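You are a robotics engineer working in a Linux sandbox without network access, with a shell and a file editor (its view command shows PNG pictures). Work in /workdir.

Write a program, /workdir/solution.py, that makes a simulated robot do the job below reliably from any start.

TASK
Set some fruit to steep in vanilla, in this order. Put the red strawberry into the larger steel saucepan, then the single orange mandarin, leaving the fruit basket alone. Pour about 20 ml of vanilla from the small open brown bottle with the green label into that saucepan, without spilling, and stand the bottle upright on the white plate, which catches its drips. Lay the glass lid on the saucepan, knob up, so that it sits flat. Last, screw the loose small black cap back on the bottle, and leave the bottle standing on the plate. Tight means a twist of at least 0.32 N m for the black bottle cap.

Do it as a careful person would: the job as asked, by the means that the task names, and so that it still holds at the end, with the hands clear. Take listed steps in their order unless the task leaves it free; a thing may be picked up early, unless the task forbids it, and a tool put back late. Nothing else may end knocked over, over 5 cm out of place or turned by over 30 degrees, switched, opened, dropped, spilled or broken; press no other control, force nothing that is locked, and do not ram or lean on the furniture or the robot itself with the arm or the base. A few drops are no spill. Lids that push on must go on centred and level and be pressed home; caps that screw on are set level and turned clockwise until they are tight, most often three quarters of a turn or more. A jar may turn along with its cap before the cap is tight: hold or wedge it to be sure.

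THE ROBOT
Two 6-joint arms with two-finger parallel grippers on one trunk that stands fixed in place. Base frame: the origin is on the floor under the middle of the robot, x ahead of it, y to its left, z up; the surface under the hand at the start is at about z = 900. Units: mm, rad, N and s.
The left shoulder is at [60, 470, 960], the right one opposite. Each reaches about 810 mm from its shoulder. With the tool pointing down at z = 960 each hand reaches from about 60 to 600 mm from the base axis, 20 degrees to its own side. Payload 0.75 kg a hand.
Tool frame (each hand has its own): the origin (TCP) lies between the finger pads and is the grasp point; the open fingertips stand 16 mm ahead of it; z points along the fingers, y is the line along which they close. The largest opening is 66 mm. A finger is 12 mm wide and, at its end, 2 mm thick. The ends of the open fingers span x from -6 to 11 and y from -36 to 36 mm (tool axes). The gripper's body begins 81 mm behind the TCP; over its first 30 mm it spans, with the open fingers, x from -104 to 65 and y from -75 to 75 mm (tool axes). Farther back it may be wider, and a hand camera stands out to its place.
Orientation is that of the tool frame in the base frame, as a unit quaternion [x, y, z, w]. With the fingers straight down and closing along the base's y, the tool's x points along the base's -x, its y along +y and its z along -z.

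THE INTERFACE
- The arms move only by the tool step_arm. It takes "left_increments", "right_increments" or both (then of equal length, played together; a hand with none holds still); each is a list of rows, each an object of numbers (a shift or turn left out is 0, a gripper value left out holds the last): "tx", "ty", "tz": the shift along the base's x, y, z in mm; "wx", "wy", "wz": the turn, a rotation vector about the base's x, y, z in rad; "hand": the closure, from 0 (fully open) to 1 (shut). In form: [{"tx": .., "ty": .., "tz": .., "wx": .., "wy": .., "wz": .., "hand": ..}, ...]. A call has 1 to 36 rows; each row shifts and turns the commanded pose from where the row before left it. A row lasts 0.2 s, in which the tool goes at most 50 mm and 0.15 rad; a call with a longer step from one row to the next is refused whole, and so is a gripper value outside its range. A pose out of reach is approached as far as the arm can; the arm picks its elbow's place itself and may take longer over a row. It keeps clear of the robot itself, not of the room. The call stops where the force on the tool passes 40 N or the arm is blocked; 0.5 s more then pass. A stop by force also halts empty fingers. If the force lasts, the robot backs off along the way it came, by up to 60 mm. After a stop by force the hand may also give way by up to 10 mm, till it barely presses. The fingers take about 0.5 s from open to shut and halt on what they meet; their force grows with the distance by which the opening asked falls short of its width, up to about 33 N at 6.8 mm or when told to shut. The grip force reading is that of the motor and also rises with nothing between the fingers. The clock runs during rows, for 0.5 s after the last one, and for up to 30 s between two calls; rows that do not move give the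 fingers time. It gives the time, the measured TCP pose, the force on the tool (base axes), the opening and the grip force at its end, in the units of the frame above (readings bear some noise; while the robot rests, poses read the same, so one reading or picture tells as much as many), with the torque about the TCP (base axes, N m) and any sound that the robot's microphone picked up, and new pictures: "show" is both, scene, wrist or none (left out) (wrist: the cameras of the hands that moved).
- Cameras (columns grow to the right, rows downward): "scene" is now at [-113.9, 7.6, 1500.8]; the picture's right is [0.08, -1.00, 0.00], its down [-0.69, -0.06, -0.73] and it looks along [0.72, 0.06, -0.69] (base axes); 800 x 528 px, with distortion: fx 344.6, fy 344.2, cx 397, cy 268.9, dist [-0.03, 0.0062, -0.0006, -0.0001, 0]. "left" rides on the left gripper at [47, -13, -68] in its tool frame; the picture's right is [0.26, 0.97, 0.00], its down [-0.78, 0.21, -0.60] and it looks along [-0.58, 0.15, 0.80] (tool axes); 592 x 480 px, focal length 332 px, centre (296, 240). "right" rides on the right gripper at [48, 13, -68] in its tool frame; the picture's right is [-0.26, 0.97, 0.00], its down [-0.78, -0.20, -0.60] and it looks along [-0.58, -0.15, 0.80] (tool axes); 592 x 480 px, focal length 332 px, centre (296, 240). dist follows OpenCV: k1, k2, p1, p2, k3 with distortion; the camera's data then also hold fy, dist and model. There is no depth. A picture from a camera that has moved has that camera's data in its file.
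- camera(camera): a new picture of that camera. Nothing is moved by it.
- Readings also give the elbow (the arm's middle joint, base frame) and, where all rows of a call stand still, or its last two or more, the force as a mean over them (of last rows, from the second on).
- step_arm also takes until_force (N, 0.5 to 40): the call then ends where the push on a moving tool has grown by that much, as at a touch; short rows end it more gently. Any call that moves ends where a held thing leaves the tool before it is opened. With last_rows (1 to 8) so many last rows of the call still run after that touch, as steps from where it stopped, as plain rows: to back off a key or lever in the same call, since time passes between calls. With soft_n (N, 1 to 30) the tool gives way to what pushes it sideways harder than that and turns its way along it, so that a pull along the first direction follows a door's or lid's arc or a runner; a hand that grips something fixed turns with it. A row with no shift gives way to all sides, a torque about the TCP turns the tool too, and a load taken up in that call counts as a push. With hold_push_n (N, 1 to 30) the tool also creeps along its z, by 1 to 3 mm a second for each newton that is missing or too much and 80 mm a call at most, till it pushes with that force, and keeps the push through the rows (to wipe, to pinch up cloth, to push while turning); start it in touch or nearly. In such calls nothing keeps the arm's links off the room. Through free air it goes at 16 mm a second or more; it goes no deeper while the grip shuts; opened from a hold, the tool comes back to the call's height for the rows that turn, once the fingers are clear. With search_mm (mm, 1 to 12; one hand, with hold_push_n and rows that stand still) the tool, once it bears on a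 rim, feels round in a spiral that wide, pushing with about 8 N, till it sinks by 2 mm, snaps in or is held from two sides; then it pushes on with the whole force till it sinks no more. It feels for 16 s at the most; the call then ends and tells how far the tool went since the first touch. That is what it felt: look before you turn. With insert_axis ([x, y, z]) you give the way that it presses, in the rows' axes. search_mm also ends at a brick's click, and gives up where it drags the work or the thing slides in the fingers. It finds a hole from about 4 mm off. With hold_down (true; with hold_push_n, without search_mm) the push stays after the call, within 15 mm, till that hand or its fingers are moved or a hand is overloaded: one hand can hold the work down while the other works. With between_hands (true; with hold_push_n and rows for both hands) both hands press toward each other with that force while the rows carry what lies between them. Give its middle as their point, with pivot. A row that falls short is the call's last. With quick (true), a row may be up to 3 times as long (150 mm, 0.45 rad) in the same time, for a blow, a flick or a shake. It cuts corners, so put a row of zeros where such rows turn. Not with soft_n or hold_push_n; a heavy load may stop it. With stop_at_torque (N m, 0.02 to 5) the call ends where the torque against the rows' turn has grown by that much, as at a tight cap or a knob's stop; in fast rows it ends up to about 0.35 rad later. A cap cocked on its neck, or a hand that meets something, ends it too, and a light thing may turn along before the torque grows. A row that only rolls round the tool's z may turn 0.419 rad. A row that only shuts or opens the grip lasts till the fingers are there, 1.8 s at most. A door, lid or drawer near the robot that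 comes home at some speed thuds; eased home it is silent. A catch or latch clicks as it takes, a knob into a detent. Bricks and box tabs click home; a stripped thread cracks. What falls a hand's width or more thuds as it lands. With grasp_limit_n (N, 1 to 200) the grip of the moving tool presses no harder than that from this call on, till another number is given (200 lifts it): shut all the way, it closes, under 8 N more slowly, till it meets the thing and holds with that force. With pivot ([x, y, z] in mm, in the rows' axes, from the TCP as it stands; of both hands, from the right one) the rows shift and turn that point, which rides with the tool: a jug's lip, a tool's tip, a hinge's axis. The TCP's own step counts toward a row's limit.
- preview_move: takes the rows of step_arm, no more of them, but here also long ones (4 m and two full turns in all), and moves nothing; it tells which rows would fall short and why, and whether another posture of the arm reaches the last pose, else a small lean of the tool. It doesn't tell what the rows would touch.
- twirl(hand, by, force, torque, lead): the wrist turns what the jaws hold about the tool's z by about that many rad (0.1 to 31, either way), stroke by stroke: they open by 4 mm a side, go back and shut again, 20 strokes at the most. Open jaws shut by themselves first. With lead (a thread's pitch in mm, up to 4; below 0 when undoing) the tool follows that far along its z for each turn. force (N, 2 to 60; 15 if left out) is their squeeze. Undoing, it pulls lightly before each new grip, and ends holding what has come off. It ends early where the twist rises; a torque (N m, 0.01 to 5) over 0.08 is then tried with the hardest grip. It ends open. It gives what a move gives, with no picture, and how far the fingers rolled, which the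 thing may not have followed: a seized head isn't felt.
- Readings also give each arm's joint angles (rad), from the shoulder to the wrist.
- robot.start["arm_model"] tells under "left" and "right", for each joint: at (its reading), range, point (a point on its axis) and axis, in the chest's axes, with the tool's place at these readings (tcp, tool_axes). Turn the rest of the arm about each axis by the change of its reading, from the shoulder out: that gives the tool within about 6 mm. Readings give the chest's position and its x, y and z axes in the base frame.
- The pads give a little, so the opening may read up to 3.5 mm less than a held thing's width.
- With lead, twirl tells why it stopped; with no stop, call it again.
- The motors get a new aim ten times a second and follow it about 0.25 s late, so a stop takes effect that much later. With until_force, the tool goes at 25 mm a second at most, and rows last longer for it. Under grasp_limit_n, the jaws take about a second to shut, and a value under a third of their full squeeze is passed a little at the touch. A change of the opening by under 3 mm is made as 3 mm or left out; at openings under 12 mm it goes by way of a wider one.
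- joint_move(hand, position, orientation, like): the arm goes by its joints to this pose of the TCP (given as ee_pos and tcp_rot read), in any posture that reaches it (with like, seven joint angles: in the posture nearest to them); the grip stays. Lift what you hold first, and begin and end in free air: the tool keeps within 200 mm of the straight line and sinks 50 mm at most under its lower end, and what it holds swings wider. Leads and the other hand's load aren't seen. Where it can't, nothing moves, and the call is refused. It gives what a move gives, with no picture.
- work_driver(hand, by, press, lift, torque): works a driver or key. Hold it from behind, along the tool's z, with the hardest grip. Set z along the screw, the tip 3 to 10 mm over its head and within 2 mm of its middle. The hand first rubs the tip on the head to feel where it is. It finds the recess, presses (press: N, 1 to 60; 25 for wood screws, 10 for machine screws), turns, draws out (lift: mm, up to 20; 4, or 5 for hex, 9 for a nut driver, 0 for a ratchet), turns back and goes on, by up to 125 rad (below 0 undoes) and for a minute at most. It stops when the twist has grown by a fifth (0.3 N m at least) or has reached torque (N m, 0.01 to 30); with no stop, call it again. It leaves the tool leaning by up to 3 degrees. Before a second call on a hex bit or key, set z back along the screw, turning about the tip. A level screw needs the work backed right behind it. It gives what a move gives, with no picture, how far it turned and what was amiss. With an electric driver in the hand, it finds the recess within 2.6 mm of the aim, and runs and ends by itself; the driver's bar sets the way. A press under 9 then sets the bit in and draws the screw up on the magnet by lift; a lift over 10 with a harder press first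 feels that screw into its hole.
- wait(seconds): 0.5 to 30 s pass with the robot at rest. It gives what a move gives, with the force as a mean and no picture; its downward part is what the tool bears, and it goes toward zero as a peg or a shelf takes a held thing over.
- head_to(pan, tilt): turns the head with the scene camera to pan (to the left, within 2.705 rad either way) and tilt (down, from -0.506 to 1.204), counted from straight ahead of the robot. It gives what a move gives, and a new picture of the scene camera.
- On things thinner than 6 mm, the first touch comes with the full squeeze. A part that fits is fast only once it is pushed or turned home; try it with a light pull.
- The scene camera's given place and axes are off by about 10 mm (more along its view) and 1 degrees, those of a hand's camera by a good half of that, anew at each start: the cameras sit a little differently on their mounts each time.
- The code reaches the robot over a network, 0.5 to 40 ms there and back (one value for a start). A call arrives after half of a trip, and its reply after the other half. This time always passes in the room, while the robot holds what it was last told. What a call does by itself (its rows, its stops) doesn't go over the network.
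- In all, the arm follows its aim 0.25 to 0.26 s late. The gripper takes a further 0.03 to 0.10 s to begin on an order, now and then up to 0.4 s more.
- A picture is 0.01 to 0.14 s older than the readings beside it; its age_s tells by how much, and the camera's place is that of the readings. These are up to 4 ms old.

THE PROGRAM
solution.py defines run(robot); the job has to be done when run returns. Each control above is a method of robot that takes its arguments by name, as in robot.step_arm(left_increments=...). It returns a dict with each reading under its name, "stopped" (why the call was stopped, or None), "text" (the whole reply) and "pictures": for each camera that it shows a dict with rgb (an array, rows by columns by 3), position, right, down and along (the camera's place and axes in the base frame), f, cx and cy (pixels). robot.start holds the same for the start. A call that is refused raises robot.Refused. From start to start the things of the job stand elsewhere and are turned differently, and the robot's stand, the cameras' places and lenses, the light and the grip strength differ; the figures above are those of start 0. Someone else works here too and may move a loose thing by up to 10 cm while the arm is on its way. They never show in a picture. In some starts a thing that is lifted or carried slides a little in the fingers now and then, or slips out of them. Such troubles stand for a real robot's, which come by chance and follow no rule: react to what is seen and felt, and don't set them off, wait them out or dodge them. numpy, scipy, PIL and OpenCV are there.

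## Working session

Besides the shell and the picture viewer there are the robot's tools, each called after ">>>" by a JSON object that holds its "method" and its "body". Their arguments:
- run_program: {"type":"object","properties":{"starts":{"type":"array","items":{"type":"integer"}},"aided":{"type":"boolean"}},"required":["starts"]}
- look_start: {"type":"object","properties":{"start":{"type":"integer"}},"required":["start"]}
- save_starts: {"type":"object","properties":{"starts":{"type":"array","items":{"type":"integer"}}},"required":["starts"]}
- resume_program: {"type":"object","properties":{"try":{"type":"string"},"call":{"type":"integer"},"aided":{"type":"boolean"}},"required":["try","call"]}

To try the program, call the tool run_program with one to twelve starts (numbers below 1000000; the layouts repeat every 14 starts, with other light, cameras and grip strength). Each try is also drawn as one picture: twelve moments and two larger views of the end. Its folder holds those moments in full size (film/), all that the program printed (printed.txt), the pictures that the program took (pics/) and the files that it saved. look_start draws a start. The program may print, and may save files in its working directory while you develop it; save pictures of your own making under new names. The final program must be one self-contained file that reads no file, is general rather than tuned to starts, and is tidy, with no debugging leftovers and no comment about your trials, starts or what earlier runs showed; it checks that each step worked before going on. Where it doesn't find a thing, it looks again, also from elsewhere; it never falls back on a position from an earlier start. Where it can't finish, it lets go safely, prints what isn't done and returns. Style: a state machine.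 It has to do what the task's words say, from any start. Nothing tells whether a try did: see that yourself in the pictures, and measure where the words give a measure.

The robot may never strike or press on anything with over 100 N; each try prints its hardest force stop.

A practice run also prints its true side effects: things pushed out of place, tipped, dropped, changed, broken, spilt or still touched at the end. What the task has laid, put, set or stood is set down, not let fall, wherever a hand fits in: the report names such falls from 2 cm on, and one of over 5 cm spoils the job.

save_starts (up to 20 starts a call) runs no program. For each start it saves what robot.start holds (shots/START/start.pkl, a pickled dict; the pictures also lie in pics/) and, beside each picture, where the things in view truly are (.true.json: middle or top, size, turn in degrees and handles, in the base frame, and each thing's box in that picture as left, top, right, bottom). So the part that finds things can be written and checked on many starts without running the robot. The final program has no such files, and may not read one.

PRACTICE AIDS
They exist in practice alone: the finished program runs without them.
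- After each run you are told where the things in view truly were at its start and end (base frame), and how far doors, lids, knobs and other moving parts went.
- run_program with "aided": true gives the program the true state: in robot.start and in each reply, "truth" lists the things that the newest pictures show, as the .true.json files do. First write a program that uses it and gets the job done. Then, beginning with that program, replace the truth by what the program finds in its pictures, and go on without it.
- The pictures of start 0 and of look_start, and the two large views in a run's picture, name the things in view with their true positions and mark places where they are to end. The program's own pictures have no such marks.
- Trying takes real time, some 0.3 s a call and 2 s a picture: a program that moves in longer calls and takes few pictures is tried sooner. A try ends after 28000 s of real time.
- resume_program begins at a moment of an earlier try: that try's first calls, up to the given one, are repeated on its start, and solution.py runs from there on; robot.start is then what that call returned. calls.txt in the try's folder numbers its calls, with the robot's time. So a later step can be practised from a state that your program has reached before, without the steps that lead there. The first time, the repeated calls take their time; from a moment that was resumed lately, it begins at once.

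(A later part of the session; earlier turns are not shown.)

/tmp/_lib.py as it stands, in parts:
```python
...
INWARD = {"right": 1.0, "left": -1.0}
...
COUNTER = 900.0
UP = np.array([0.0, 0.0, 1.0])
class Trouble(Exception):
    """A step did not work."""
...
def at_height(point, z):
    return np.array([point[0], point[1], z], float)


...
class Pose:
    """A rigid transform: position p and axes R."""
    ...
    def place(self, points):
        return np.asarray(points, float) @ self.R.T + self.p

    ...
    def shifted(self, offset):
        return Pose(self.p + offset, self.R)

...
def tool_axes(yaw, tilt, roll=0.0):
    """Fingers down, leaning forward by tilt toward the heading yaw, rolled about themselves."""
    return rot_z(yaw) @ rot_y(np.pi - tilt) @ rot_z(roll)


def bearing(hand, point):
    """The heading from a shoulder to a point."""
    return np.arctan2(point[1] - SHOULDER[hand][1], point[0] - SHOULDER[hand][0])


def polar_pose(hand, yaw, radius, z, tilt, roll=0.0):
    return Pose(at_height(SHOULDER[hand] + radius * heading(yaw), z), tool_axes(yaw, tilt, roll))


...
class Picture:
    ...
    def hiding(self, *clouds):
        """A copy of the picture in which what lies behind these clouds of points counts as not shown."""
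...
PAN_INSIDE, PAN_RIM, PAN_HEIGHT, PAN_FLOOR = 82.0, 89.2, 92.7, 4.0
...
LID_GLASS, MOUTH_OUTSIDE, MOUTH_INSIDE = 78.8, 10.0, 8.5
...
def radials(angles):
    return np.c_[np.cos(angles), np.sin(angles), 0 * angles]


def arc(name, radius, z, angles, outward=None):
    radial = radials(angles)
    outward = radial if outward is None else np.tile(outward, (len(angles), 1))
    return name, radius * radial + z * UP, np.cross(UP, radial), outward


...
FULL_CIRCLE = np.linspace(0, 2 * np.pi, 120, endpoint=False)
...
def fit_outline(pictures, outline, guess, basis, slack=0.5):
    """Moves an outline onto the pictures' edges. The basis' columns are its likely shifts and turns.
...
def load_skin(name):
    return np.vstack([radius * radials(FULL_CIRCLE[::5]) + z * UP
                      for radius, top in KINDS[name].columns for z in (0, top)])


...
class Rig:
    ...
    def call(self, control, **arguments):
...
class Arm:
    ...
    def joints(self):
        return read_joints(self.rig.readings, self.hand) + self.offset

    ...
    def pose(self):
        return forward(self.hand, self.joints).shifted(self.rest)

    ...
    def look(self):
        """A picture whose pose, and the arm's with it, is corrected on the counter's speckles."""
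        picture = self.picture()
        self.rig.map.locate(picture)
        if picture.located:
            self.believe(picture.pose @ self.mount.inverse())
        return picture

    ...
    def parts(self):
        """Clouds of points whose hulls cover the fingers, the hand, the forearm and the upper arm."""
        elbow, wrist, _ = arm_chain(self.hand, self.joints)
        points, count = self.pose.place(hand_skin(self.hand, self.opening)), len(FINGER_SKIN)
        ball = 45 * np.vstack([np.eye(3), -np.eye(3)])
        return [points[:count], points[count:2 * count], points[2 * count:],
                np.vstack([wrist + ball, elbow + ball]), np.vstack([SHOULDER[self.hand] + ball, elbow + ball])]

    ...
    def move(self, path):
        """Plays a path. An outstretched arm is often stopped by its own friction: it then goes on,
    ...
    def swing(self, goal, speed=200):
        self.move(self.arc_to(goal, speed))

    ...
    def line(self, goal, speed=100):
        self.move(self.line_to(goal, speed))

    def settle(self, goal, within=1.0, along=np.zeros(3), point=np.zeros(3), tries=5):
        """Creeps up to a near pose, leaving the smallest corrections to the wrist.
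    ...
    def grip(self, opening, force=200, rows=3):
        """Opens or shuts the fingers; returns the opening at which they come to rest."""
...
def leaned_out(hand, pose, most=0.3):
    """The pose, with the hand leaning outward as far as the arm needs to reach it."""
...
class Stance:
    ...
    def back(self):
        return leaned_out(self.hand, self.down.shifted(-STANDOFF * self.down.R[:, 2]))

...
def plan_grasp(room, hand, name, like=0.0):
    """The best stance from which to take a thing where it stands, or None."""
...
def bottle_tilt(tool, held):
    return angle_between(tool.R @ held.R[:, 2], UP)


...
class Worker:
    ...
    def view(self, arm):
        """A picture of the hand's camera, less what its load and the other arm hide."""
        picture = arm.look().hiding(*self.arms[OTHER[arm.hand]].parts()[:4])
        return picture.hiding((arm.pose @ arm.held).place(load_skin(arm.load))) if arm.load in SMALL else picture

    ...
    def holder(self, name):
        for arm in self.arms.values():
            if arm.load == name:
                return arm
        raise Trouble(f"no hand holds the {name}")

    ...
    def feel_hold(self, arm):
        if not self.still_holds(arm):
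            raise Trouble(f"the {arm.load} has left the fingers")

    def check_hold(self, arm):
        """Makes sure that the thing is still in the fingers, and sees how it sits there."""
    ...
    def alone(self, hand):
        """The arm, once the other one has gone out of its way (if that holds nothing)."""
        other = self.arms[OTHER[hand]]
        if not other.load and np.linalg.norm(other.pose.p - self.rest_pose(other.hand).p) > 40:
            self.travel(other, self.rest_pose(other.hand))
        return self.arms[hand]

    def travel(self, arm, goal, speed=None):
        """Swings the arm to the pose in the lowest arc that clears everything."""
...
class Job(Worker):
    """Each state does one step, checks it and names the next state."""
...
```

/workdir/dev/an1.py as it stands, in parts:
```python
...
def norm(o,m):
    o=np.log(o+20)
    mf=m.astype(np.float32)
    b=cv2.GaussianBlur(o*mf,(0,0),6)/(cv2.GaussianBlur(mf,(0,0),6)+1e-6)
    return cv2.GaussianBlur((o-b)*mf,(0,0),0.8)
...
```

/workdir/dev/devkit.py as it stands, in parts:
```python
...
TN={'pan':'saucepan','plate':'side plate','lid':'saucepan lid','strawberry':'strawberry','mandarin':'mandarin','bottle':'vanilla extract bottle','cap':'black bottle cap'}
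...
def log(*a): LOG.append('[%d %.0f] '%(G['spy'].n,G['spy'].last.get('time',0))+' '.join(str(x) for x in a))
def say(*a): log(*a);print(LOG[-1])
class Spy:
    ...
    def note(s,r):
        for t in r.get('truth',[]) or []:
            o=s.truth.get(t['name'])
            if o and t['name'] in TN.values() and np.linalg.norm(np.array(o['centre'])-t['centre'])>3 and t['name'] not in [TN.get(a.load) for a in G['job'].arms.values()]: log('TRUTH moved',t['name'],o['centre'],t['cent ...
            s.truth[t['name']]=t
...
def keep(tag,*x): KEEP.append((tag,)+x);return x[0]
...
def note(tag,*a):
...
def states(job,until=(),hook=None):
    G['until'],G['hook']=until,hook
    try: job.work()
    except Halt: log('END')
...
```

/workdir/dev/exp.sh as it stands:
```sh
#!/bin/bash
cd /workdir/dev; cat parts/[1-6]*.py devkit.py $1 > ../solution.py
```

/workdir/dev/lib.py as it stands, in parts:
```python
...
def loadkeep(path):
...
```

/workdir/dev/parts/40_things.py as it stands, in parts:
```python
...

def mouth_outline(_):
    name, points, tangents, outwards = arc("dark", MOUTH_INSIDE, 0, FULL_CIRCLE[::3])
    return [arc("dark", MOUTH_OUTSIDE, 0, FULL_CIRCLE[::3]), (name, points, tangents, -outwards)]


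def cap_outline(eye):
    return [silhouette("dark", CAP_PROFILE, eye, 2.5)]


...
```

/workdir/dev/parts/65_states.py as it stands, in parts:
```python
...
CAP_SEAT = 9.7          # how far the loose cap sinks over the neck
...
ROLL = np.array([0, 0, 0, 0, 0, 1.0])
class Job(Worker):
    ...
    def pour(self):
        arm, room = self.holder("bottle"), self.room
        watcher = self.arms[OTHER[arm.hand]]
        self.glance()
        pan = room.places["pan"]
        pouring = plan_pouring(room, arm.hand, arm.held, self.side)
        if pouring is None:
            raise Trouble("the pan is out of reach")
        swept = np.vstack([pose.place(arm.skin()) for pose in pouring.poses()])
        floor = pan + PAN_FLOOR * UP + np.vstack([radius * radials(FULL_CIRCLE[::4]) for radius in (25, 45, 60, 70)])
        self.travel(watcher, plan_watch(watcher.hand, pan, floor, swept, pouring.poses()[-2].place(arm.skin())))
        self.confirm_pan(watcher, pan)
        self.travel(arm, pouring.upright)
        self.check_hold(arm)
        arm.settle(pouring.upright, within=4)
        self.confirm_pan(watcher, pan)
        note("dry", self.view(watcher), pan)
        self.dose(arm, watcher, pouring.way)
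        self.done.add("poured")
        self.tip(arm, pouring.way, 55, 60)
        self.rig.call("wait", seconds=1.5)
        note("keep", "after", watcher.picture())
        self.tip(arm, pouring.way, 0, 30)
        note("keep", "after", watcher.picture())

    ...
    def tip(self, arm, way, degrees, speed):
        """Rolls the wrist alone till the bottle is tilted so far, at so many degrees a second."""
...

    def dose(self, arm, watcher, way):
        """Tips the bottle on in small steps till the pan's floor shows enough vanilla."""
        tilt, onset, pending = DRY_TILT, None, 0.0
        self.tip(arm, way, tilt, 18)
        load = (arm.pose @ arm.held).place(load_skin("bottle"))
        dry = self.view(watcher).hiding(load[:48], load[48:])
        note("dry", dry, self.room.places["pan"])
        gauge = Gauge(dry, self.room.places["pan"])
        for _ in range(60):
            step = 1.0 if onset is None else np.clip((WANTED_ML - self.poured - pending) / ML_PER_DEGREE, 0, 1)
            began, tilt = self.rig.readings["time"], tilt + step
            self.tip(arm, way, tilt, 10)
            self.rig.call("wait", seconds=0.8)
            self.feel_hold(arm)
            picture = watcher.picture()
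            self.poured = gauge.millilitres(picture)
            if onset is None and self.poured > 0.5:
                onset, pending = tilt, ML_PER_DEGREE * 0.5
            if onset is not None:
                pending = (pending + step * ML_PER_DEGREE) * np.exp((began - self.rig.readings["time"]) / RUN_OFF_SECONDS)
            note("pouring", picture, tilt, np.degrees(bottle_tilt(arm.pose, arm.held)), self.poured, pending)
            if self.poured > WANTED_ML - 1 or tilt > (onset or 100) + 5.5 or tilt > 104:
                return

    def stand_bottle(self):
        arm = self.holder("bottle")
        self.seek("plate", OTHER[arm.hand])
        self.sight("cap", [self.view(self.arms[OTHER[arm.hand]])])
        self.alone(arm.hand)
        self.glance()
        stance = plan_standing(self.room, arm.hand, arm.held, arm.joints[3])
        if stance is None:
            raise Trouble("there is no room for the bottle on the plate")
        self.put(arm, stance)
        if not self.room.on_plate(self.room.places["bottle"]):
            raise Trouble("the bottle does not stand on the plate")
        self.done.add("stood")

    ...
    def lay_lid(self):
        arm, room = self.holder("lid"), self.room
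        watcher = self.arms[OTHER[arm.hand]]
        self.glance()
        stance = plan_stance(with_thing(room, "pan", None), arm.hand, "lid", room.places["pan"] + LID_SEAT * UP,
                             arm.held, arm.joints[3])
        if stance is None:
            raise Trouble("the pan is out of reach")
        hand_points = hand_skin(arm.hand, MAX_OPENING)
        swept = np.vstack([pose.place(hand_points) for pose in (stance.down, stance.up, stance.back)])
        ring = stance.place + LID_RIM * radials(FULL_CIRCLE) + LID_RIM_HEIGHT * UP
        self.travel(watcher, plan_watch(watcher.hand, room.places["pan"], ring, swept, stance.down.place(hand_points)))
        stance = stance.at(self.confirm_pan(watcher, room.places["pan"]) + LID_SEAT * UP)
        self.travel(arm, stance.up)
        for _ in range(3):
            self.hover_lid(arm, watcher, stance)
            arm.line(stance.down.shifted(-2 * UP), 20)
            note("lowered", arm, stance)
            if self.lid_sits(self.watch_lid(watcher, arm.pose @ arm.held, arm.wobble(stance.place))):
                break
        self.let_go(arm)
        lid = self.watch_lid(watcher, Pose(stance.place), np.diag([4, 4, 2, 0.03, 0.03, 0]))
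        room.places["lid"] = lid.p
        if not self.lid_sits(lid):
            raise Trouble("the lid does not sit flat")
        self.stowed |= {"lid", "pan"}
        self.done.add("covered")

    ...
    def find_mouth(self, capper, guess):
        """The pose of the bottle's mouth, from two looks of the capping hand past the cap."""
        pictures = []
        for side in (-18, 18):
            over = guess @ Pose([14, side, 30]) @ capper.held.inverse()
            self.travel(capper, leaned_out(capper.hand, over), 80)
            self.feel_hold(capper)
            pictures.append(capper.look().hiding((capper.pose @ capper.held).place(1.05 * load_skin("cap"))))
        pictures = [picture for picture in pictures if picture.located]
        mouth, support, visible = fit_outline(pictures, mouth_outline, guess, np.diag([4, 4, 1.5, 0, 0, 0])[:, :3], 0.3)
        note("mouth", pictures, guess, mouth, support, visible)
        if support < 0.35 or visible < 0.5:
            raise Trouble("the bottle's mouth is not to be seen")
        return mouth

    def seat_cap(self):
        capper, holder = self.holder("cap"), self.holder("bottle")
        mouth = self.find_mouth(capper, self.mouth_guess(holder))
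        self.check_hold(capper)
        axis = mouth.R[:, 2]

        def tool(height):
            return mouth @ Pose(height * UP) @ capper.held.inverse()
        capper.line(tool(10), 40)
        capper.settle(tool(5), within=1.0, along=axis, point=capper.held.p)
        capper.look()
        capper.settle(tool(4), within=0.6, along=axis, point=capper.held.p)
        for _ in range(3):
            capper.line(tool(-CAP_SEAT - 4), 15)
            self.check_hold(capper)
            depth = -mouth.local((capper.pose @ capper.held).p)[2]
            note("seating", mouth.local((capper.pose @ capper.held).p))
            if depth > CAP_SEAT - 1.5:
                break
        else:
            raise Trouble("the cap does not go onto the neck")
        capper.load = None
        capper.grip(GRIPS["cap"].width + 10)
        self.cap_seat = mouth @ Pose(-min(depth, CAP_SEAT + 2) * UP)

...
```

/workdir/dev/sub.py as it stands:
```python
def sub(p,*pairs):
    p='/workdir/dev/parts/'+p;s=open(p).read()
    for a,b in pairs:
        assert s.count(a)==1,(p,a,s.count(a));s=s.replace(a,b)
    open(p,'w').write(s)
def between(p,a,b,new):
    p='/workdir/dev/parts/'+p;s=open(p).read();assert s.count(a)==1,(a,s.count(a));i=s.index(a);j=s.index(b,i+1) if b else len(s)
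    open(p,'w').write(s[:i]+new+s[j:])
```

View /tmp/a.png

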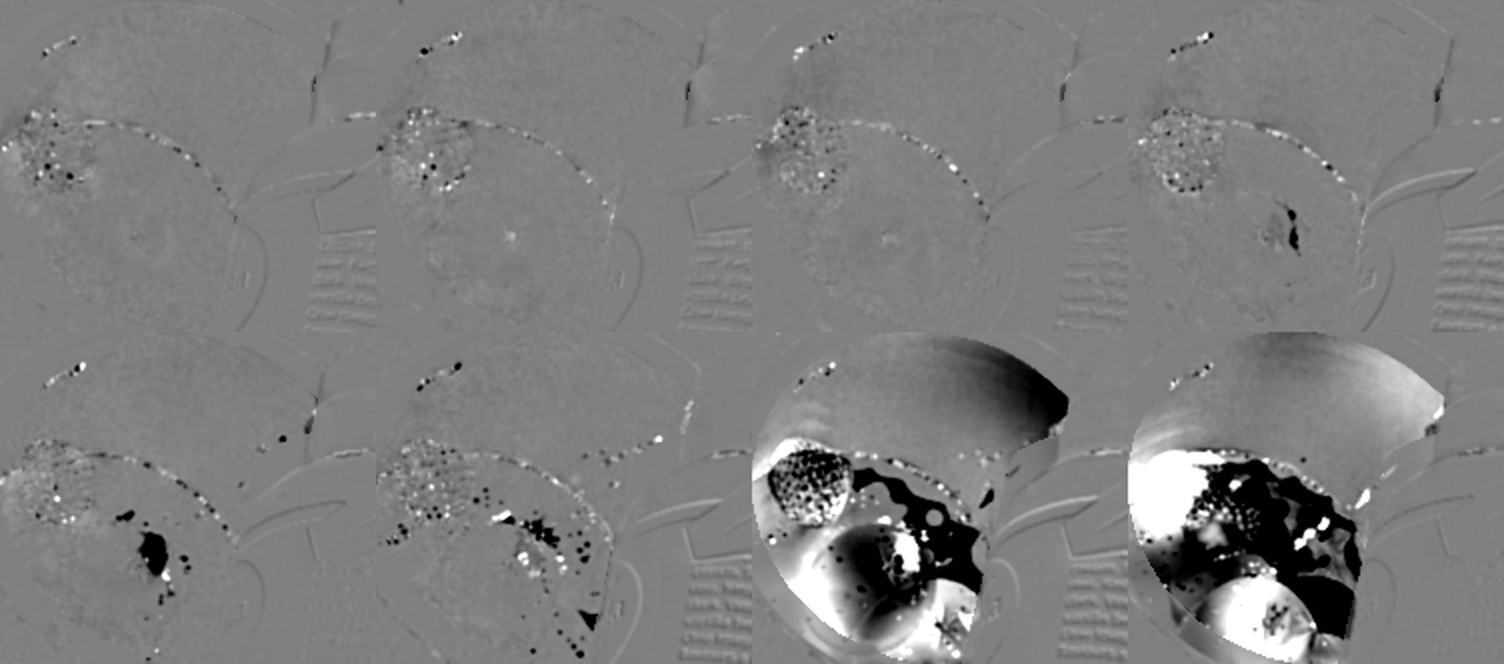

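```bash
cd /workdir/dev; cat > parts/57_gauge.py <<'E'


# ----------------------------------------------------------------------------------------------
# Measuring the vanilla: from its first drops on, the bottle gives an even amount for each degree
# ----------------------------------------------------------------------------------------------

WANTED_ML = 20.0
ML_PER_DEGREE = 5.0
DRY_TILT, LAST_TILT, TILT_STEP = 77.0, 100.0, 0.4     # degrees
FIRST_STAINS, FIRST_ML = 30.0, 3.0    # when so many square mm are stained, so much is on its way


class Lookout:
    """Compares pictures of a resting camera with one of the dry pan."""

    def __init__(self, dry, pan):
        self.dry = dry
        self.inside = ~dry.hiding(pan + PAN_HEIGHT * UP + (PAN_INSIDE - 6) * radials(FULL_CIRCLE)).clear & dry.clear
        self.pixel_area = (np.linalg.norm(dry.pose.p - pan) / dry.f) ** 2

    def stains(self, picture, in_front):
        """The area of the new dark spots in the pan, beside what the clouds of points in front hide."""
        self.inside &= cv2.erode(self.dry.hiding(*in_front).clear.astype(np.uint8), np.ones((15, 15))) > 0
        before, now = (np.log(cv2.GaussianBlur(shot.grey, (0, 0), 0.7) + 12) for shot in (self.dry, picture))
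        shade = cv2.blur((before - now) * self.inside, (31, 31))
        darker = cv2.erode(before, np.ones((3, 3))) - now - np.maximum(shade, 0)
        return self.pixel_area * np.sum(darker[self.inside] > 0.2)
E
cat > /tmp/ed.py <<'E'
from sub import *
between('65_states.py','    def dose(self, arm, watcher, way):','    def stand_bottle','''    def dose(self, arm, watcher, way):
        """Tips the bottle on in small steps till drops show in the pan, and then by the wanted amount."""
        self.tip(arm, way, DRY_TILT - 5, 18)
        lookout = Lookout(self.view(watcher), self.room.places["pan"])
        note("dry", lookout.dry, self.room.places["pan"])

        def stains():
            self.feel_hold(arm)
            bottle = (arm.pose @ arm.held).place(load_skin("bottle"))
            picture = watcher.picture()
            area = lookout.stains(picture, np.split(bottle, 2) + arm.parts()[:4])
            note("pouring", picture, np.degrees(bottle_tilt(arm.pose, arm.held)), area, np.split(bottle, 2) + arm.parts()[:4])
            return area
        for tilt in np.arange(DRY_TILT, LAST_TILT, TILT_STEP):
            self.tip(arm, way, tilt, 5)
            if stains() > FIRST_STAINS:
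                break
        else:
            raise Trouble("no vanilla comes from the bottle")
        self.done.add("poured")
        self.tip(arm, way, tilt + (WANTED_ML - FIRST_ML) / ML_PER_DEGREE, 1.5)
        self.rig.call("wait", seconds=5)
        stains()
        self.poured = FIRST_ML + ML_PER_DEGREE * (np.degrees(bottle_tilt(arm.pose, arm.held)) - tilt)

''')
sub('65_states.py',('''        note("dry", self.view(watcher), pan)
        self.dose(arm, watcher, pouring.way)
        self.done.add("poured")
''','''        self.dose(arm, watcher, pouring.way)
'''),('''        note("keep", "after", watcher.picture())
        self.tip(arm, pouring.way, 0, 30)
''','''        self.tip(arm, pouring.way, 0, 30)
'''),('''            self.check_hold(capper)
            depth =''','''            self.feel_hold(capper)
            capper.look()
            depth ='''),('''        for _ in range(3):
            capper.line(tool(-CAP_SEAT''','''        for _ in range(4):
            capper.line(tool(-CAP_SEAT'''))
E
PYTHONPATH=. python /tmp/ed.py
sed -i "s|    elif tag=='pouring':.*|    elif tag=='pouring': log('  pouring tilt %.1f stains %.0f'%a[1:3],tr('bottle'));keep('pour',a[0],a[1],a[3],G['spy'].n)|" devkit.py
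sed -i "s|            if o and t\['name'\] in TN.values() and|            if o and t['name'] in TN.values() and t['name'] not in G['job'].stowed and|" devkit.py
cat > t21.py <<'E'
from lib import *
import sys
K=loadkeep('/workdir/runs/%s/keep.pkl'%sys.argv[1])
dry=[k for k in K if k[0]=='dry'][-1];pan=dry[2];dry=dry[1]
lo=Lookout(dry,pan)
print(lo.pixel_area,[(round(float(k[2]),1),int(lo.stains(k[1],k[3] if isinstance(k[3],list) else []))) for k in K if k[0]=='pour'])
E
python t21.py 022_start31
cat > t22.py <<'E'
from lib import *
import sys
def ring(name,both):
    def o(_):
        n,p,t,w=arc(name,MOUTH_INSIDE,0,FULL_CIRCLE[::3])
        return [arc(name,MOUTH_OUTSIDE,0,FULL_CIRCLE[::3])]+[(n,p,t,-w)]*both
    return o
for f in sorted(glob.glob('/workdir/runs/0[12]*/keep.pkl')):
    ks=[k for k in loadkeep(f) if k[0]=='fit' and k[2]=='mouth']
    for a,b in zip(ks[::2],ks[1::2]):
        print(f[14:26],end=' ')
        for o in (ring('dark',1),ring('any',1)):
            g=a[3].shifted(np.array([2,-1.5,0]))
            m,s,v=fit_outline([a[1],b[1]],o,g,np.diag([4,4,1.5,0,0,0])[:,:3],0.3)
            one=[fit_outline([k[1]],o,g,np.diag([4,4,1.5,0,0,0])[:,:2],0.3) for k in (a,b)]
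            print('|',(m.p-a[3].p).round(1),'%.2f'%s,(one[0][0].p-one[1][0].p)[:2].round(1),'%.2f %.2f'%(one[0][1],one[1][1]),end=' ')
        print()
E
python t22.py
```

```text
1.5130036797517203 [(75.1, 3), (75.8, 7), (77.2, 1), (77.7, 3), (79.1, 13), (79.8, 9), (81.0, 1), (82.0, 3), (83.1, 10), (84.1, 6), (85.1, 62), (85.9, 341), (86.9, 496), (87.8, 1921), (88.5, 3673)]
015_start0/k | [-0.  -0.2  0.1] 0.53 [-0.  -0.3] 0.62 0.46 | [-0.2 -1.   1.2] 0.66 [-0.2  0.4] 0.64 0.61 
015_start1/k | [ 0.1 -0.3 -0.3] 0.52 [-0.3 -0. ] 0.49 0.61 | [-0.  -0.7  0.3] 0.48 [0.  0.3] 0.47 0.50 
018_start1/k | [ 0. -0. -0.] 0.56 [-0.1  0. ] 0.54 0.65 | [ 0.1 -0.4 -0.5] 0.62 [-0.2 -0.3] 0.57 0.75 
026_start31/ | [-0.   0.  -0.1] 0.34 [-0.7 -0.4] 0.38 0.38 | [-0.2 -1.2  1.4] 0.66 [-0.1  0.7] 0.46 0.59 
026_start31/ | [ 0.1  0.  -0.1] 0.36 [-0.4 -0.7] 0.46 0.39 | [-0.2 -0.8  0.8] 0.63 [0.1 0.3] 0.50 0.65 
026_start31/ | [-0.1 -0.3  0.4] 0.39 [-0.3 -0.8] 0.42 0.36 | [-0.1 -0.7  0.9] 0.55 [-0.1  0.3] 0.54 0.56 
```

```bash
cd /workdir/dev; grep -l search_mm *.py ../runs/*/solution.py | head; grep -h "search" ../runs/*/log.txt | cut -c1-400 | head -5; sed -n 1,200p parts/30_map.py | sed -n 95,175p
```

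```text
devkit.py
../runs/012_start0/solution.py
../runs/012_start2/solution.py
../runs/013_start0/solution.py
../runs/013_start3/solution.py
../runs/014_start0/solution.py
../runs/014_start1/solution.py
../runs/015_start0/solution.py
../runs/015_start1/solution.py
../runs/016_start1/solution.py

class CounterMap:
    def __init__(self, pictures):
        """Adjusts the poses of overlapping pictures till they agree on the counter."""
        guesses = [picture.pose for picture in pictures]
        for gate in (70, 6):
            found = [find_speckles(picture) for picture in pictures]
            pixels = [picture.project(own.points()) for picture, own in zip(pictures, found)]
            links = []
            for a in range(len(pictures)):
                for b in range(a):
                    i, j = match_speckles(found[a], found[b], gate)
                    if len(i):
                        noise = 0.1 + 0.15 * np.hypot(found[a].blur[i], found[b].blur[j])
                        links.append((a, b, pixels[a][i], pixels[b][j], noise))
            self.adjust(pictures, guesses, links)
        self.speckles = Speckles()
        for index, (picture, own, uv) in enumerate(zip(pictures, found, pixels)):
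            picture.located = sum(len(link[4]) for link in links if index in link[:2]) > 60
            if picture.located:
                own.xy = picture.on_level(uv)[:, :2]
                self.speckles += own

    @staticmethod
    def adjust(pictures, guesses, links):
        for tolerance in (100, 100, 20, 8, 3, 2, 2, 2):
            weight = np.tile(POSE_SPREAD**-2, len(pictures))
            normal = np.diag(weight)
            pull = weight * np.concatenate([p.pose.step_to(g) for p, g in zip(pictures, guesses)])
            for a, b, uv_a, uv_b, noise in links:
                at_a, at_b = pictures[a].on_level(uv_a), pictures[b].on_level(uv_b)
                gap = (at_b - at_a)[:, :2] / noise[:, None]
                J = np.concatenate([counter_jacobian(pictures[a], at_a),
                                    -counter_jacobian(pictures[b], at_b)], 2) / noise[:, None, None]
                # Gaps count relative to the cameras' height, or the map would gain by shrinking.
                height = pictures[a].pose.p[2] + pictures[b].pose.p[2] - 2 * COUNTER
                J[:, :, [2, 8]] += gap[:, :, None] / height
                trust = 1 / (1 + (gap**2).sum(1) / tolerance**2)
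                index = np.r_[6 * a:6 * a + 6, 6 * b:6 * b + 6]
                normal[np.ix_(index, index)] += np.einsum("n,nij,nik->jk", trust, J, J)
                pull[index] += np.einsum("n,nij,ni->j", trust, J, gap)
            for picture, step in zip(pictures, np.linalg.solve(normal, pull).reshape(-1, 6)):
                picture.pose = picture.pose.nudged(step)

    def rescale(self, pictures, factor):
        """Grows the map, and the pictures' poses with it, about its middle."""
        middle = at_height(self.speckles.xy.mean(0), COUNTER)
        self.speckles.xy = middle[:2] + factor * (self.speckles.xy - middle[:2])
        for picture in pictures:
            picture.pose = Pose(middle + factor * (picture.pose.p - middle), picture.pose.R)

    def locate(self, picture):
        """Corrects the picture's guessed pose; what it shows for the first time joins the map."""
        guess = picture.pose
        own = find_speckles(picture)
        uv = picture.project(own.points())
        i, j = match_speckles(own, self.speckles, 40)
        if not len(i):
            return
        noise = 0.1 + 0.15 * np.hypot(own.blur[i], self.speckles.blur[j])
        for tolerance in (100, 100, 10, 3, 2, 2):
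            points = picture.on_level(uv[i])
            gap = (self.speckles.xy[j] - points[:, :2]) / noise[:, None]
            J = counter_jacobian(picture, points) / noise[:, None, None]
            trust = 1 / (1 + (gap**2).sum(1) / tolerance**2)
            normal = np.diag(POSE_SPREAD**-2) + np.einsum("n,nij,nik->jk", trust, J, J)
            pull = picture.pose.step_to(guess) / POSE_SPREAD**2 + np.einsum("n,nij,ni->j", trust, J, gap)
            picture.pose = picture.pose.nudged(np.linalg.solve(normal, pull))
        picture.spread = np.sqrt(np.diag(np.linalg.inv(normal)))
        picture.matches = len(i)
        picture.located = (np.sum(trust > 0.4) >= 12 and np.all(picture.spread < POSE_SPREAD / 5)
                           and np.all(np.abs(guess.step_to(picture.pose)) < 4 * POSE_SPREAD))
        if not picture.located:
            picture.pose = guess
        elif np.all(picture.spread < POSE_SPREAD / 40):
            own.xy = picture.on_level(uv)[:, :2]
            self.speckles += own[cKDTree(own.xy[i]).query(own.xy)[0] > 8]
```

```bash
cd /workdir/dev; cat > /tmp/ed.py <<'E'
from sub import *
between('40_things.py','def mouth_outline','def cap_outline','''def mouth_outline(_):
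    return [arc("any", radius, 0, FULL_CIRCLE[::3]) for radius in (MOUTH_OUTSIDE, MOUTH_INSIDE)]


''')
sub('65_states.py',('np.diag([4, 4, 1.5, 0, 0, 0])[:, :3], 0.3)','np.diag([4, 4, 1, 0, 0, 0])[:, :3], 0.3)'))
sub('57_gauge.py',('30.0, 3.0','40.0, 3.0'))
E
PYTHONPATH=. python /tmp/ed.py
cat > e19.py <<'E'
def body(job,spy):
    room=job.room
    b=at_height(spy.truth[TN['bottle']]['centre'],COUNTER)
    room.places={'bottle':b,'plate':np.array([0,2000.,900])}
    st=plan_grasp(room,'right','bottle');arm=job.arms['right']
    arm.swing(leaned_out('right',st.back.shifted(110*UP)),300);arm.line(st.back,150);arm.settle(st.back,2);arm.line(st.down,100);arm.grip(0)
    arm.load,arm.held='bottle',st.held
    arm.line(leaned_out('right',st.down.shifted(130*UP)),150)
    way=-np.sign(arm.joints[5])
    arm.move(arm.joints+np.outer(np.linspace(0,2.5*way,9)[1:],ROLL));job.rig.call('wait',seconds=7)
    print('V0 tilt %.0f w %.0f'%(np.degrees(bottle_tilt(arm.pose,arm.held)),arm.opening))
E
./exp.sh e19.py
```

```text
(no output)
```

>>> {"method": "run_program", "body": {"starts": [31,0,1,7,8,9], "aided": true}}

```text
start 31: the program ran to its end; ended at 25 s after 9 calls; force stops 0; side effects: vanilla bottle tipped; spilled 62 ml or g; vanilla bottle is still touched; something was spilt; picture: runs/027_start31/film.png
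truly, at the start (base frame, mm): strawberry middle [320.0, -243.0, 922.0], turned -131.0 degrees; saucepan middle [693.0, 30.0, 949.0], turned 0.0 degrees; mandarin middle [566.0, 181.0, 923.0], turned 89.0 degrees; vanilla extract bottle middle [500.0, -159.0, 962.0], turned 170.0 degrees; side plate middle [395.0, -10.0, 910.0], turned -90.0 degrees; saucepan lid middle [371.0, 237.0, 929.0], turned 81.0 degrees; silicone spatula middle [430.0, 500.0, 906.0], turned -90.0 degrees; black bottle cap middle [395.0, -62.0, 914.0], turned -90.0 degrees
truly, at the end (base frame, mm): strawberry middle [320.0, -243.0, 922.0], turned -131.0 degrees; saucepan middle [693.0, 30.0, 949.0], turned 0.0 degrees; mandarin middle [566.0, 181.0, 923.0], turned 89.0 degrees; vanilla extract bottle middle [506.0, -160.0, 1094.0], turned 134.0 degrees; side plate middle [395.0, -10.0, 910.0], turned -90.0 degrees; saucepan lid middle [371.0, 237.0, 929.0], turned 81.0 degrees; black bottle cap middle [395.0, -62.0, 914.0], turned -90.0 degrees; spoon middle [690.0, -135.0, 909.0], turned 2.0 degrees; whisk middle [730.0, -290.0, 927.0], turned 3.0 degrees; silicone spatula middle [430.0, 500.0, 906.0], turned -90.0 degrees; ramekin middle [650.0, -410.0, 923.0], turned -90.0 degrees; dial middle [890.0, -150.0, 948.0], turned to 0.0 degrees (shut 0.0, open 355.0); ramekin middle [780.0, -420.0, 923.0], turned -90.0 degrees; kitchen timer middle [890.0, -150.0, 917.0], turned -90.0 degrees
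truly, parts that move: dial turns from 0 (shut) to 355 (open) degrees: 0 at the start, 0 to 0 on the way, 0 at the end
V0 tilt 125 w 48
sim 25 s, real 45 s

start 0: the program ran to its end; ended at 24 s after 8 calls; force stops 0; side effects: vanilla bottle tipped; spilled 73 ml or g; vanilla bottle is still touched; something was spilt; picture: runs/027_start0/film.png
truly, at the start (base frame, mm): strawberry middle [351.0, -232.0, 922.0], turned 55.0 degrees; saucepan middle [693.0, 30.0, 949.0], turned 0.0 degrees; mandarin middle [563.0, 234.0, 923.0], turned -156.0 degrees; vanilla extract bottle middle [431.0, -210.0, 962.0], turned -119.0 degrees; side plate middle [395.0, -10.0, 910.0], turned -90.0 degrees; saucepan lid middle [401.0, 246.0, 929.0], turned -12.0 degrees; silicone spatula middle [430.0, 500.0, 906.0], turned -90.0 degrees; hob power key middle [644.0, 505.0, 903.0], slid to -0.0 (shut 0.0, open 2.0); ramekin middle [650.0, -410.0, 923.0], turned -90.0 degrees; hob plus key middle [644.0, 542.0, 903.0], slid to -0.0 (shut 0.0, open 2.0); hob minus key middle [644.0, 570.0, 903.0], slid to -0.0 (shut 0.0, open 2.0)
truly, at the end (base frame, mm): strawberry middle [351.0, -232.0, 922.0], turned 55.0 degrees; saucepan middle [693.0, 30.0, 949.0], turned 0.0 degrees; mandarin middle [563.0, 234.0, 923.0], turned -156.0 degrees; vanilla extract bottle middle [429.0, -202.0, 1097.0], turned 3.0 degrees; side plate middle [395.0, -10.0, 910.0], turned -90.0 degrees; saucepan lid middle [401.0, 246.0, 929.0], turned -12.0 degrees; black bottle cap middle [395.0, -62.0, 914.0], turned -90.0 degrees; silicone spatula middle [430.0, 500.0, 906.0], turned -90.0 degrees; whisk middle [730.0, -290.0, 927.0], turned 3.0 degrees; ramekin middle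 [650.0, -410.0, 923.0], turned -90.0 degrees; spoon middle [690.0, -135.0, 909.0], turned 2.0 degrees; hob power key middle [644.0, 505.0, 903.0], slid to -0.0 (shut 0.0, open 2.0); hob plus key middle [644.0, 542.0, 903.0], slid to -0.0 (shut 0.0, open 2.0); hob minus key middle [644.0, 570.0, 903.0], slid to -0.0 (shut 0.0, open 2.0); ramekin middle [780.0, -420.0, 923.0], turned -90.0 degrees
truly, parts that move: hob power key slides from 0 (shut) to 2 (open) mm: -0 at the start, -0 to -0 on the way, -0 at the end; hob plus key slides from 0 (shut) to 2 (open) mm: -0 at the start, -0 to -0 on the way, -0 at the end; hob minus key slides from 0 (shut) to 2 (open) mm: -0 at the start, -0 to -0 on the way, -0 at the end
V0 tilt 126 w 44
sim 24 s, real 46 s

start 1: the program ran to its end; ended at 24 s after 7 calls; force stops 0; side effects: vanilla bottle tipped; spilled 6 ml or g; vanilla bottle is still touched; something was spilt; picture: runs/027_start1/film.png
truly, at the start (base frame, mm): strawberry middle [339.0, -162.0, 922.0], turned 32.0 degrees; saucepan middle [714.0, 128.0, 949.0], turned -7.0 degrees; mandarin middle [580.0, 300.0, 923.0], turned -90.0 degrees; vanilla extract bottle middle [408.0, -121.0, 962.0], turned 107.0 degrees; side plate middle [373.0, 76.0, 910.0], turned 176.0 degrees; saucepan lid middle [399.0, 334.0, 929.0], turned 1.0 degrees; black bottle cap middle [321.0, 80.0, 914.0], turned 176.0 degrees
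truly, at the end (base frame, mm): strawberry middle [339.0, -162.0, 922.0], turned 32.0 degrees; saucepan middle [714.0, 128.0, 949.0], turned -7.0 degrees; mandarin middle [580.0, 300.0, 923.0], turned -90.0 degrees; vanilla extract bottle middle [412.0, -112.0, 1096.0], turned -167.0 degrees; side plate middle [373.0, 76.0, 910.0], turned 176.0 degrees; saucepan lid middle [399.0, 334.0, 929.0], turned 1.0 degrees; black bottle cap middle [321.0, 80.0, 914.0], turned 176.0 degrees; whisk middle [730.0, -190.0, 927.0], turned 3.0 degrees; ramekin middle [650.0, -310.0, 923.0], turned -90.0 degrees; spoon middle [690.0, -35.0, 909.0], turned 2.0 degrees
V0 tilt 124 w 47
sim 24 s, real 48 s

start 7: the program ran to its end; ended at 23 s after 7 calls; force stops 0; side effects: vanilla bottle tipped; spilled 61 ml or g; vanilla bottle is still touched; something was spilt; picture: runs/027_start7/film.png
truly, at the start (base frame, mm): strawberry middle [329.0, -232.0, 922.0], turned 114.0 degrees; saucepan middle [698.0, 15.0, 949.0], turned -1.0 degrees; mandarin middle [556.0, 245.0, 923.0], turned 94.0 degrees; vanilla extract bottle middle [470.0, -316.0, 962.0], turned 145.0 degrees; side plate middle [377.0, -18.0, 910.0], turned 177.0 degrees; saucepan lid middle [400.0, 228.0, 929.0], turned -5.0 degrees; black bottle cap middle [325.0, -15.0, 914.0], turned 177.0 degrees; silicone spatula middle [430.0, 500.0, 906.0], turned -90.0 degrees
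truly, at the end (base frame, mm): strawberry middle [329.0, -232.0, 922.0], turned 114.0 degrees; saucepan middle [698.0, 15.0, 949.0], turned -1.0 degrees; mandarin middle [556.0, 245.0, 923.0], turned 94.0 degrees; vanilla extract bottle middle [473.0, -312.0, 1078.0], turned 94.0 degrees; side plate middle [377.0, -18.0, 910.0], turned 177.0 degrees; saucepan lid middle [400.0, 228.0, 929.0], turned -5.0 degrees; whisk middle [730.0, -290.0, 927.0], turned 3.0 degrees; teaspoon middle [680.0, -200.0, 907.0], turned -4.0 degrees; silicone spatula middle [430.0, 500.0, 906.0], turned -90.0 degrees; spoon middle [690.0, -135.0, 909.0], turned 2.0 degrees; ramekin middle [780.0, -420.0, 923.0], turned -90.0 degrees; black bottle cap middle [325.0, -15.0, 914.0], turned 177.0 degrees
V0 tilt 125 w 48
sim 23 s, real 43 s

start 8: the program ran to its end; ended at 24 s after 8 calls; force stops 0; side effects: vanilla bottle tipped; spilled 67 ml or g; vanilla bottle is still touched; something was spilt; picture: runs/027_start8/film.png
truly, at the start (base frame, mm): strawberry middle [424.0, -285.0, 922.0], turned -128.0 degrees; saucepan middle [693.0, -20.0, 949.0], turned 0.0 degrees; mandarin middle [569.0, 125.0, 923.0], turned 4.0 degrees; vanilla extract bottle middle [541.0, -335.0, 962.0], turned 170.0 degrees; side plate middle [373.0, -114.0, 910.0], turned 18.0 degrees; saucepan lid middle [390.0, 205.0, 929.0], turned 176.0 degrees; silicone spatula middle [430.0, 450.0, 906.0], turned -90.0 degrees; black bottle cap middle [422.0, -98.0, 914.0], turned 18.0 degrees
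truly, at the end (base frame, mm): strawberry middle [424.0, -285.0, 922.0], turned -128.0 degrees; saucepan middle [693.0, -20.0, 949.0], turned 0.0 degrees; mandarin middle [569.0, 125.0, 923.0], turned 4.0 degrees; vanilla extract bottle middle [546.0, -328.0, 1095.0], turned 64.0 degrees; side plate middle [373.0, -114.0, 910.0], turned 18.0 degrees; saucepan lid middle [390.0, 205.0, 929.0], turned 176.0 degrees; whisk middle [730.0, -340.0, 927.0], turned 3.0 degrees; ramekin middle [650.0, -460.0, 923.0], turned -90.0 degrees; teaspoon middle [680.0, -250.0, 907.0], turned -4.0 degrees; spoon middle [690.0, -185.0, 909.0], turned 2.0 degrees; black bottle cap middle [422.0, -98.0, 914.0], turned 18.0 degrees; silicone spatula middle [430.0, 450.0, 906.0], turned -90.0 degrees; ramekin middle [780.0, -470.0, 923.0], turned -90.0 degrees; dial middle [890.0, -200.0, 948.0], turned to 0.0 degrees (shut 0.0, open 355.0); kitchen timer middle [890.0, -200.0, 917.0], turned -90.0 degrees
truly, parts that move: dial turns from 0 (shut) to 355 (open) degrees: 0 at the start, 0 to 0 on the way, 0 at the end
V0 tilt 124 w 47
sim 24 s, real 47 s

start 9: the program ran to its end; ended at 25 s after 8 calls; force stops 0; side effects: vanilla bottle tipped; spilled 69 ml or g; vanilla bottle is still touched; something was spilt; picture: runs/027_start9/film.png
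truly, at the start (base frame, mm): strawberry middle [294.0, -306.0, 922.0], turned -5.0 degrees; saucepan middle [693.0, -20.0, 949.0], turned 0.0 degrees; mandarin middle [563.0, 222.0, 923.0], turned 162.0 degrees; vanilla extract bottle middle [545.0, -209.0, 962.0], turned -132.0 degrees; side plate middle [395.0, -60.0, 910.0], turned -90.0 degrees; saucepan lid middle [362.0, 186.0, 929.0], turned -171.0 degrees; silicone spatula middle [430.0, 450.0, 906.0], turned -90.0 degrees; ramekin middle [650.0, -460.0, 923.0], turned -90.0 degrees; hob power key middle [644.0, 455.0, 903.0], slid to -0.0 (shut 0.0, open 2.0); hob plus key middle [644.0, 492.0, 903.0], slid to -0.0 (shut 0.0, open 2.0); hob minus key middle [644.0, 520.0, 903.0], slid to -0.0 (shut 0.0, open 2.0); back right ring key middle [644.0, 557.0, 903.0], slid to -0.0 (shut 0.0, open 2.0); front right ring key middle [644.0, 583.0, 903.0], slid to -0.0 (shut 0.0, open 2.0); black bottle cap middle [395.0, -112.0, 914.0], turned -90.0 degrees; back left ring key middle [644.0, 609.0, 903.0], slid to -0.0 (shut 0.0, open 2.0)
truly, at the end (base frame, mm): strawberry middle [294.0, -306.0, 922.0], turned -5.0 degrees; saucepan middle [693.0, -20.0, 949.0], turned 0.0 degrees; mandarin middle [563.0, 222.0, 923.0], turned 162.0 degrees; vanilla extract bottle middle [547.0, -212.0, 1080.0], turned -28.0 degrees; side plate middle [395.0, -60.0, 910.0], turned -90.0 degrees; saucepan lid middle [362.0, 186.0, 929.0], turned -171.0 degrees; black bottle cap middle [395.0, -112.0, 914.0], turned -90.0 degrees; teaspoon middle [680.0, -250.0, 907.0], turned -4.0 degrees; spoon middle [690.0, -185.0, 909.0], turned 2.0 degrees; whisk middle [730.0, -340.0, 927.0], turned 3.0 degrees; silicone spatula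 middle [430.0, 450.0, 906.0], turned -90.0 degrees; ramekin middle [650.0, -460.0, 923.0], turned -90.0 degrees; dial middle [890.0, -200.0, 948.0], turned to 0.0 degrees (shut 0.0, open 355.0); kitchen timer middle [890.0, -200.0, 917.0], turned -90.0 degrees; ramekin middle [780.0, -470.0, 923.0], turned -90.0 degrees; hob power key middle [644.0, 455.0, 903.0], slid to -0.0 (shut 0.0, open 2.0)
truly, parts that move: hob power key slides from 0 (shut) to 2 (open) mm: -0 at the start, -0 to -0 on the way, -0 at the end; hob plus key slides from 0 (shut) to 2 (open) mm: -0 at the start, -0 to -0 on the way, -0 at the end; hob minus key slides from 0 (shut) to 2 (open) mm: -0 at the start, -0 to -0 on the way, -0 at the end; back right ring key slides from 0 (shut) to 2 (open) mm: -0 at the start, -0 to -0 on the way, -0 at the end; front right ring key slides from 0 (shut) to 2 (open) mm: -0 at the start, -0 to -0 on the way, -0 at the end; back left ring key slides from 0 (shut) to 2 (open) mm: -0 at the start, -0 to -0 on the way, -0 at the end; dial turns from 0 (shut) to 355 (open) degrees: 0 at the start, 0 to 0 on the way, 0 at the end
V0 tilt 125 w 46
sim 25 s, real 46 s
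```

```bash
cd /workdir/dev
cat > e14.py <<'E'
def empty(job,spy):
    arm=job.holder('bottle');job.alone(arm.hand)
    way=G['way']
    spot=polar_pose(arm.hand,0.05*INWARD[arm.hand],380,1060,0).p
    job.travel(arm,Pose(spot,tool_axes(bearing(arm.hand,spot)+0.35*job.side,np.radians(70))))
    job.tip(arm,way,85,40);arm.move(arm.joints+np.outer(np.linspace(0,0.9*way,8)[1:],ROLL));job.rig.call('wait',seconds=7);log('emptied',np.degrees(bottle_tilt(arm.pose,arm.held)))
def body(job,spy):
    Job.dose0=Job.dose
    def dose(self,arm,watcher,way): G['way']=way;self.dose0(arm,watcher,way)
    Job.dose=dose
    states(job,['stand_bottle'])
    if 'poured' in job.done: say('poured',job.poured);empty(job,spy)
E
./exp.sh e14.py
```

```text
(no output)
```

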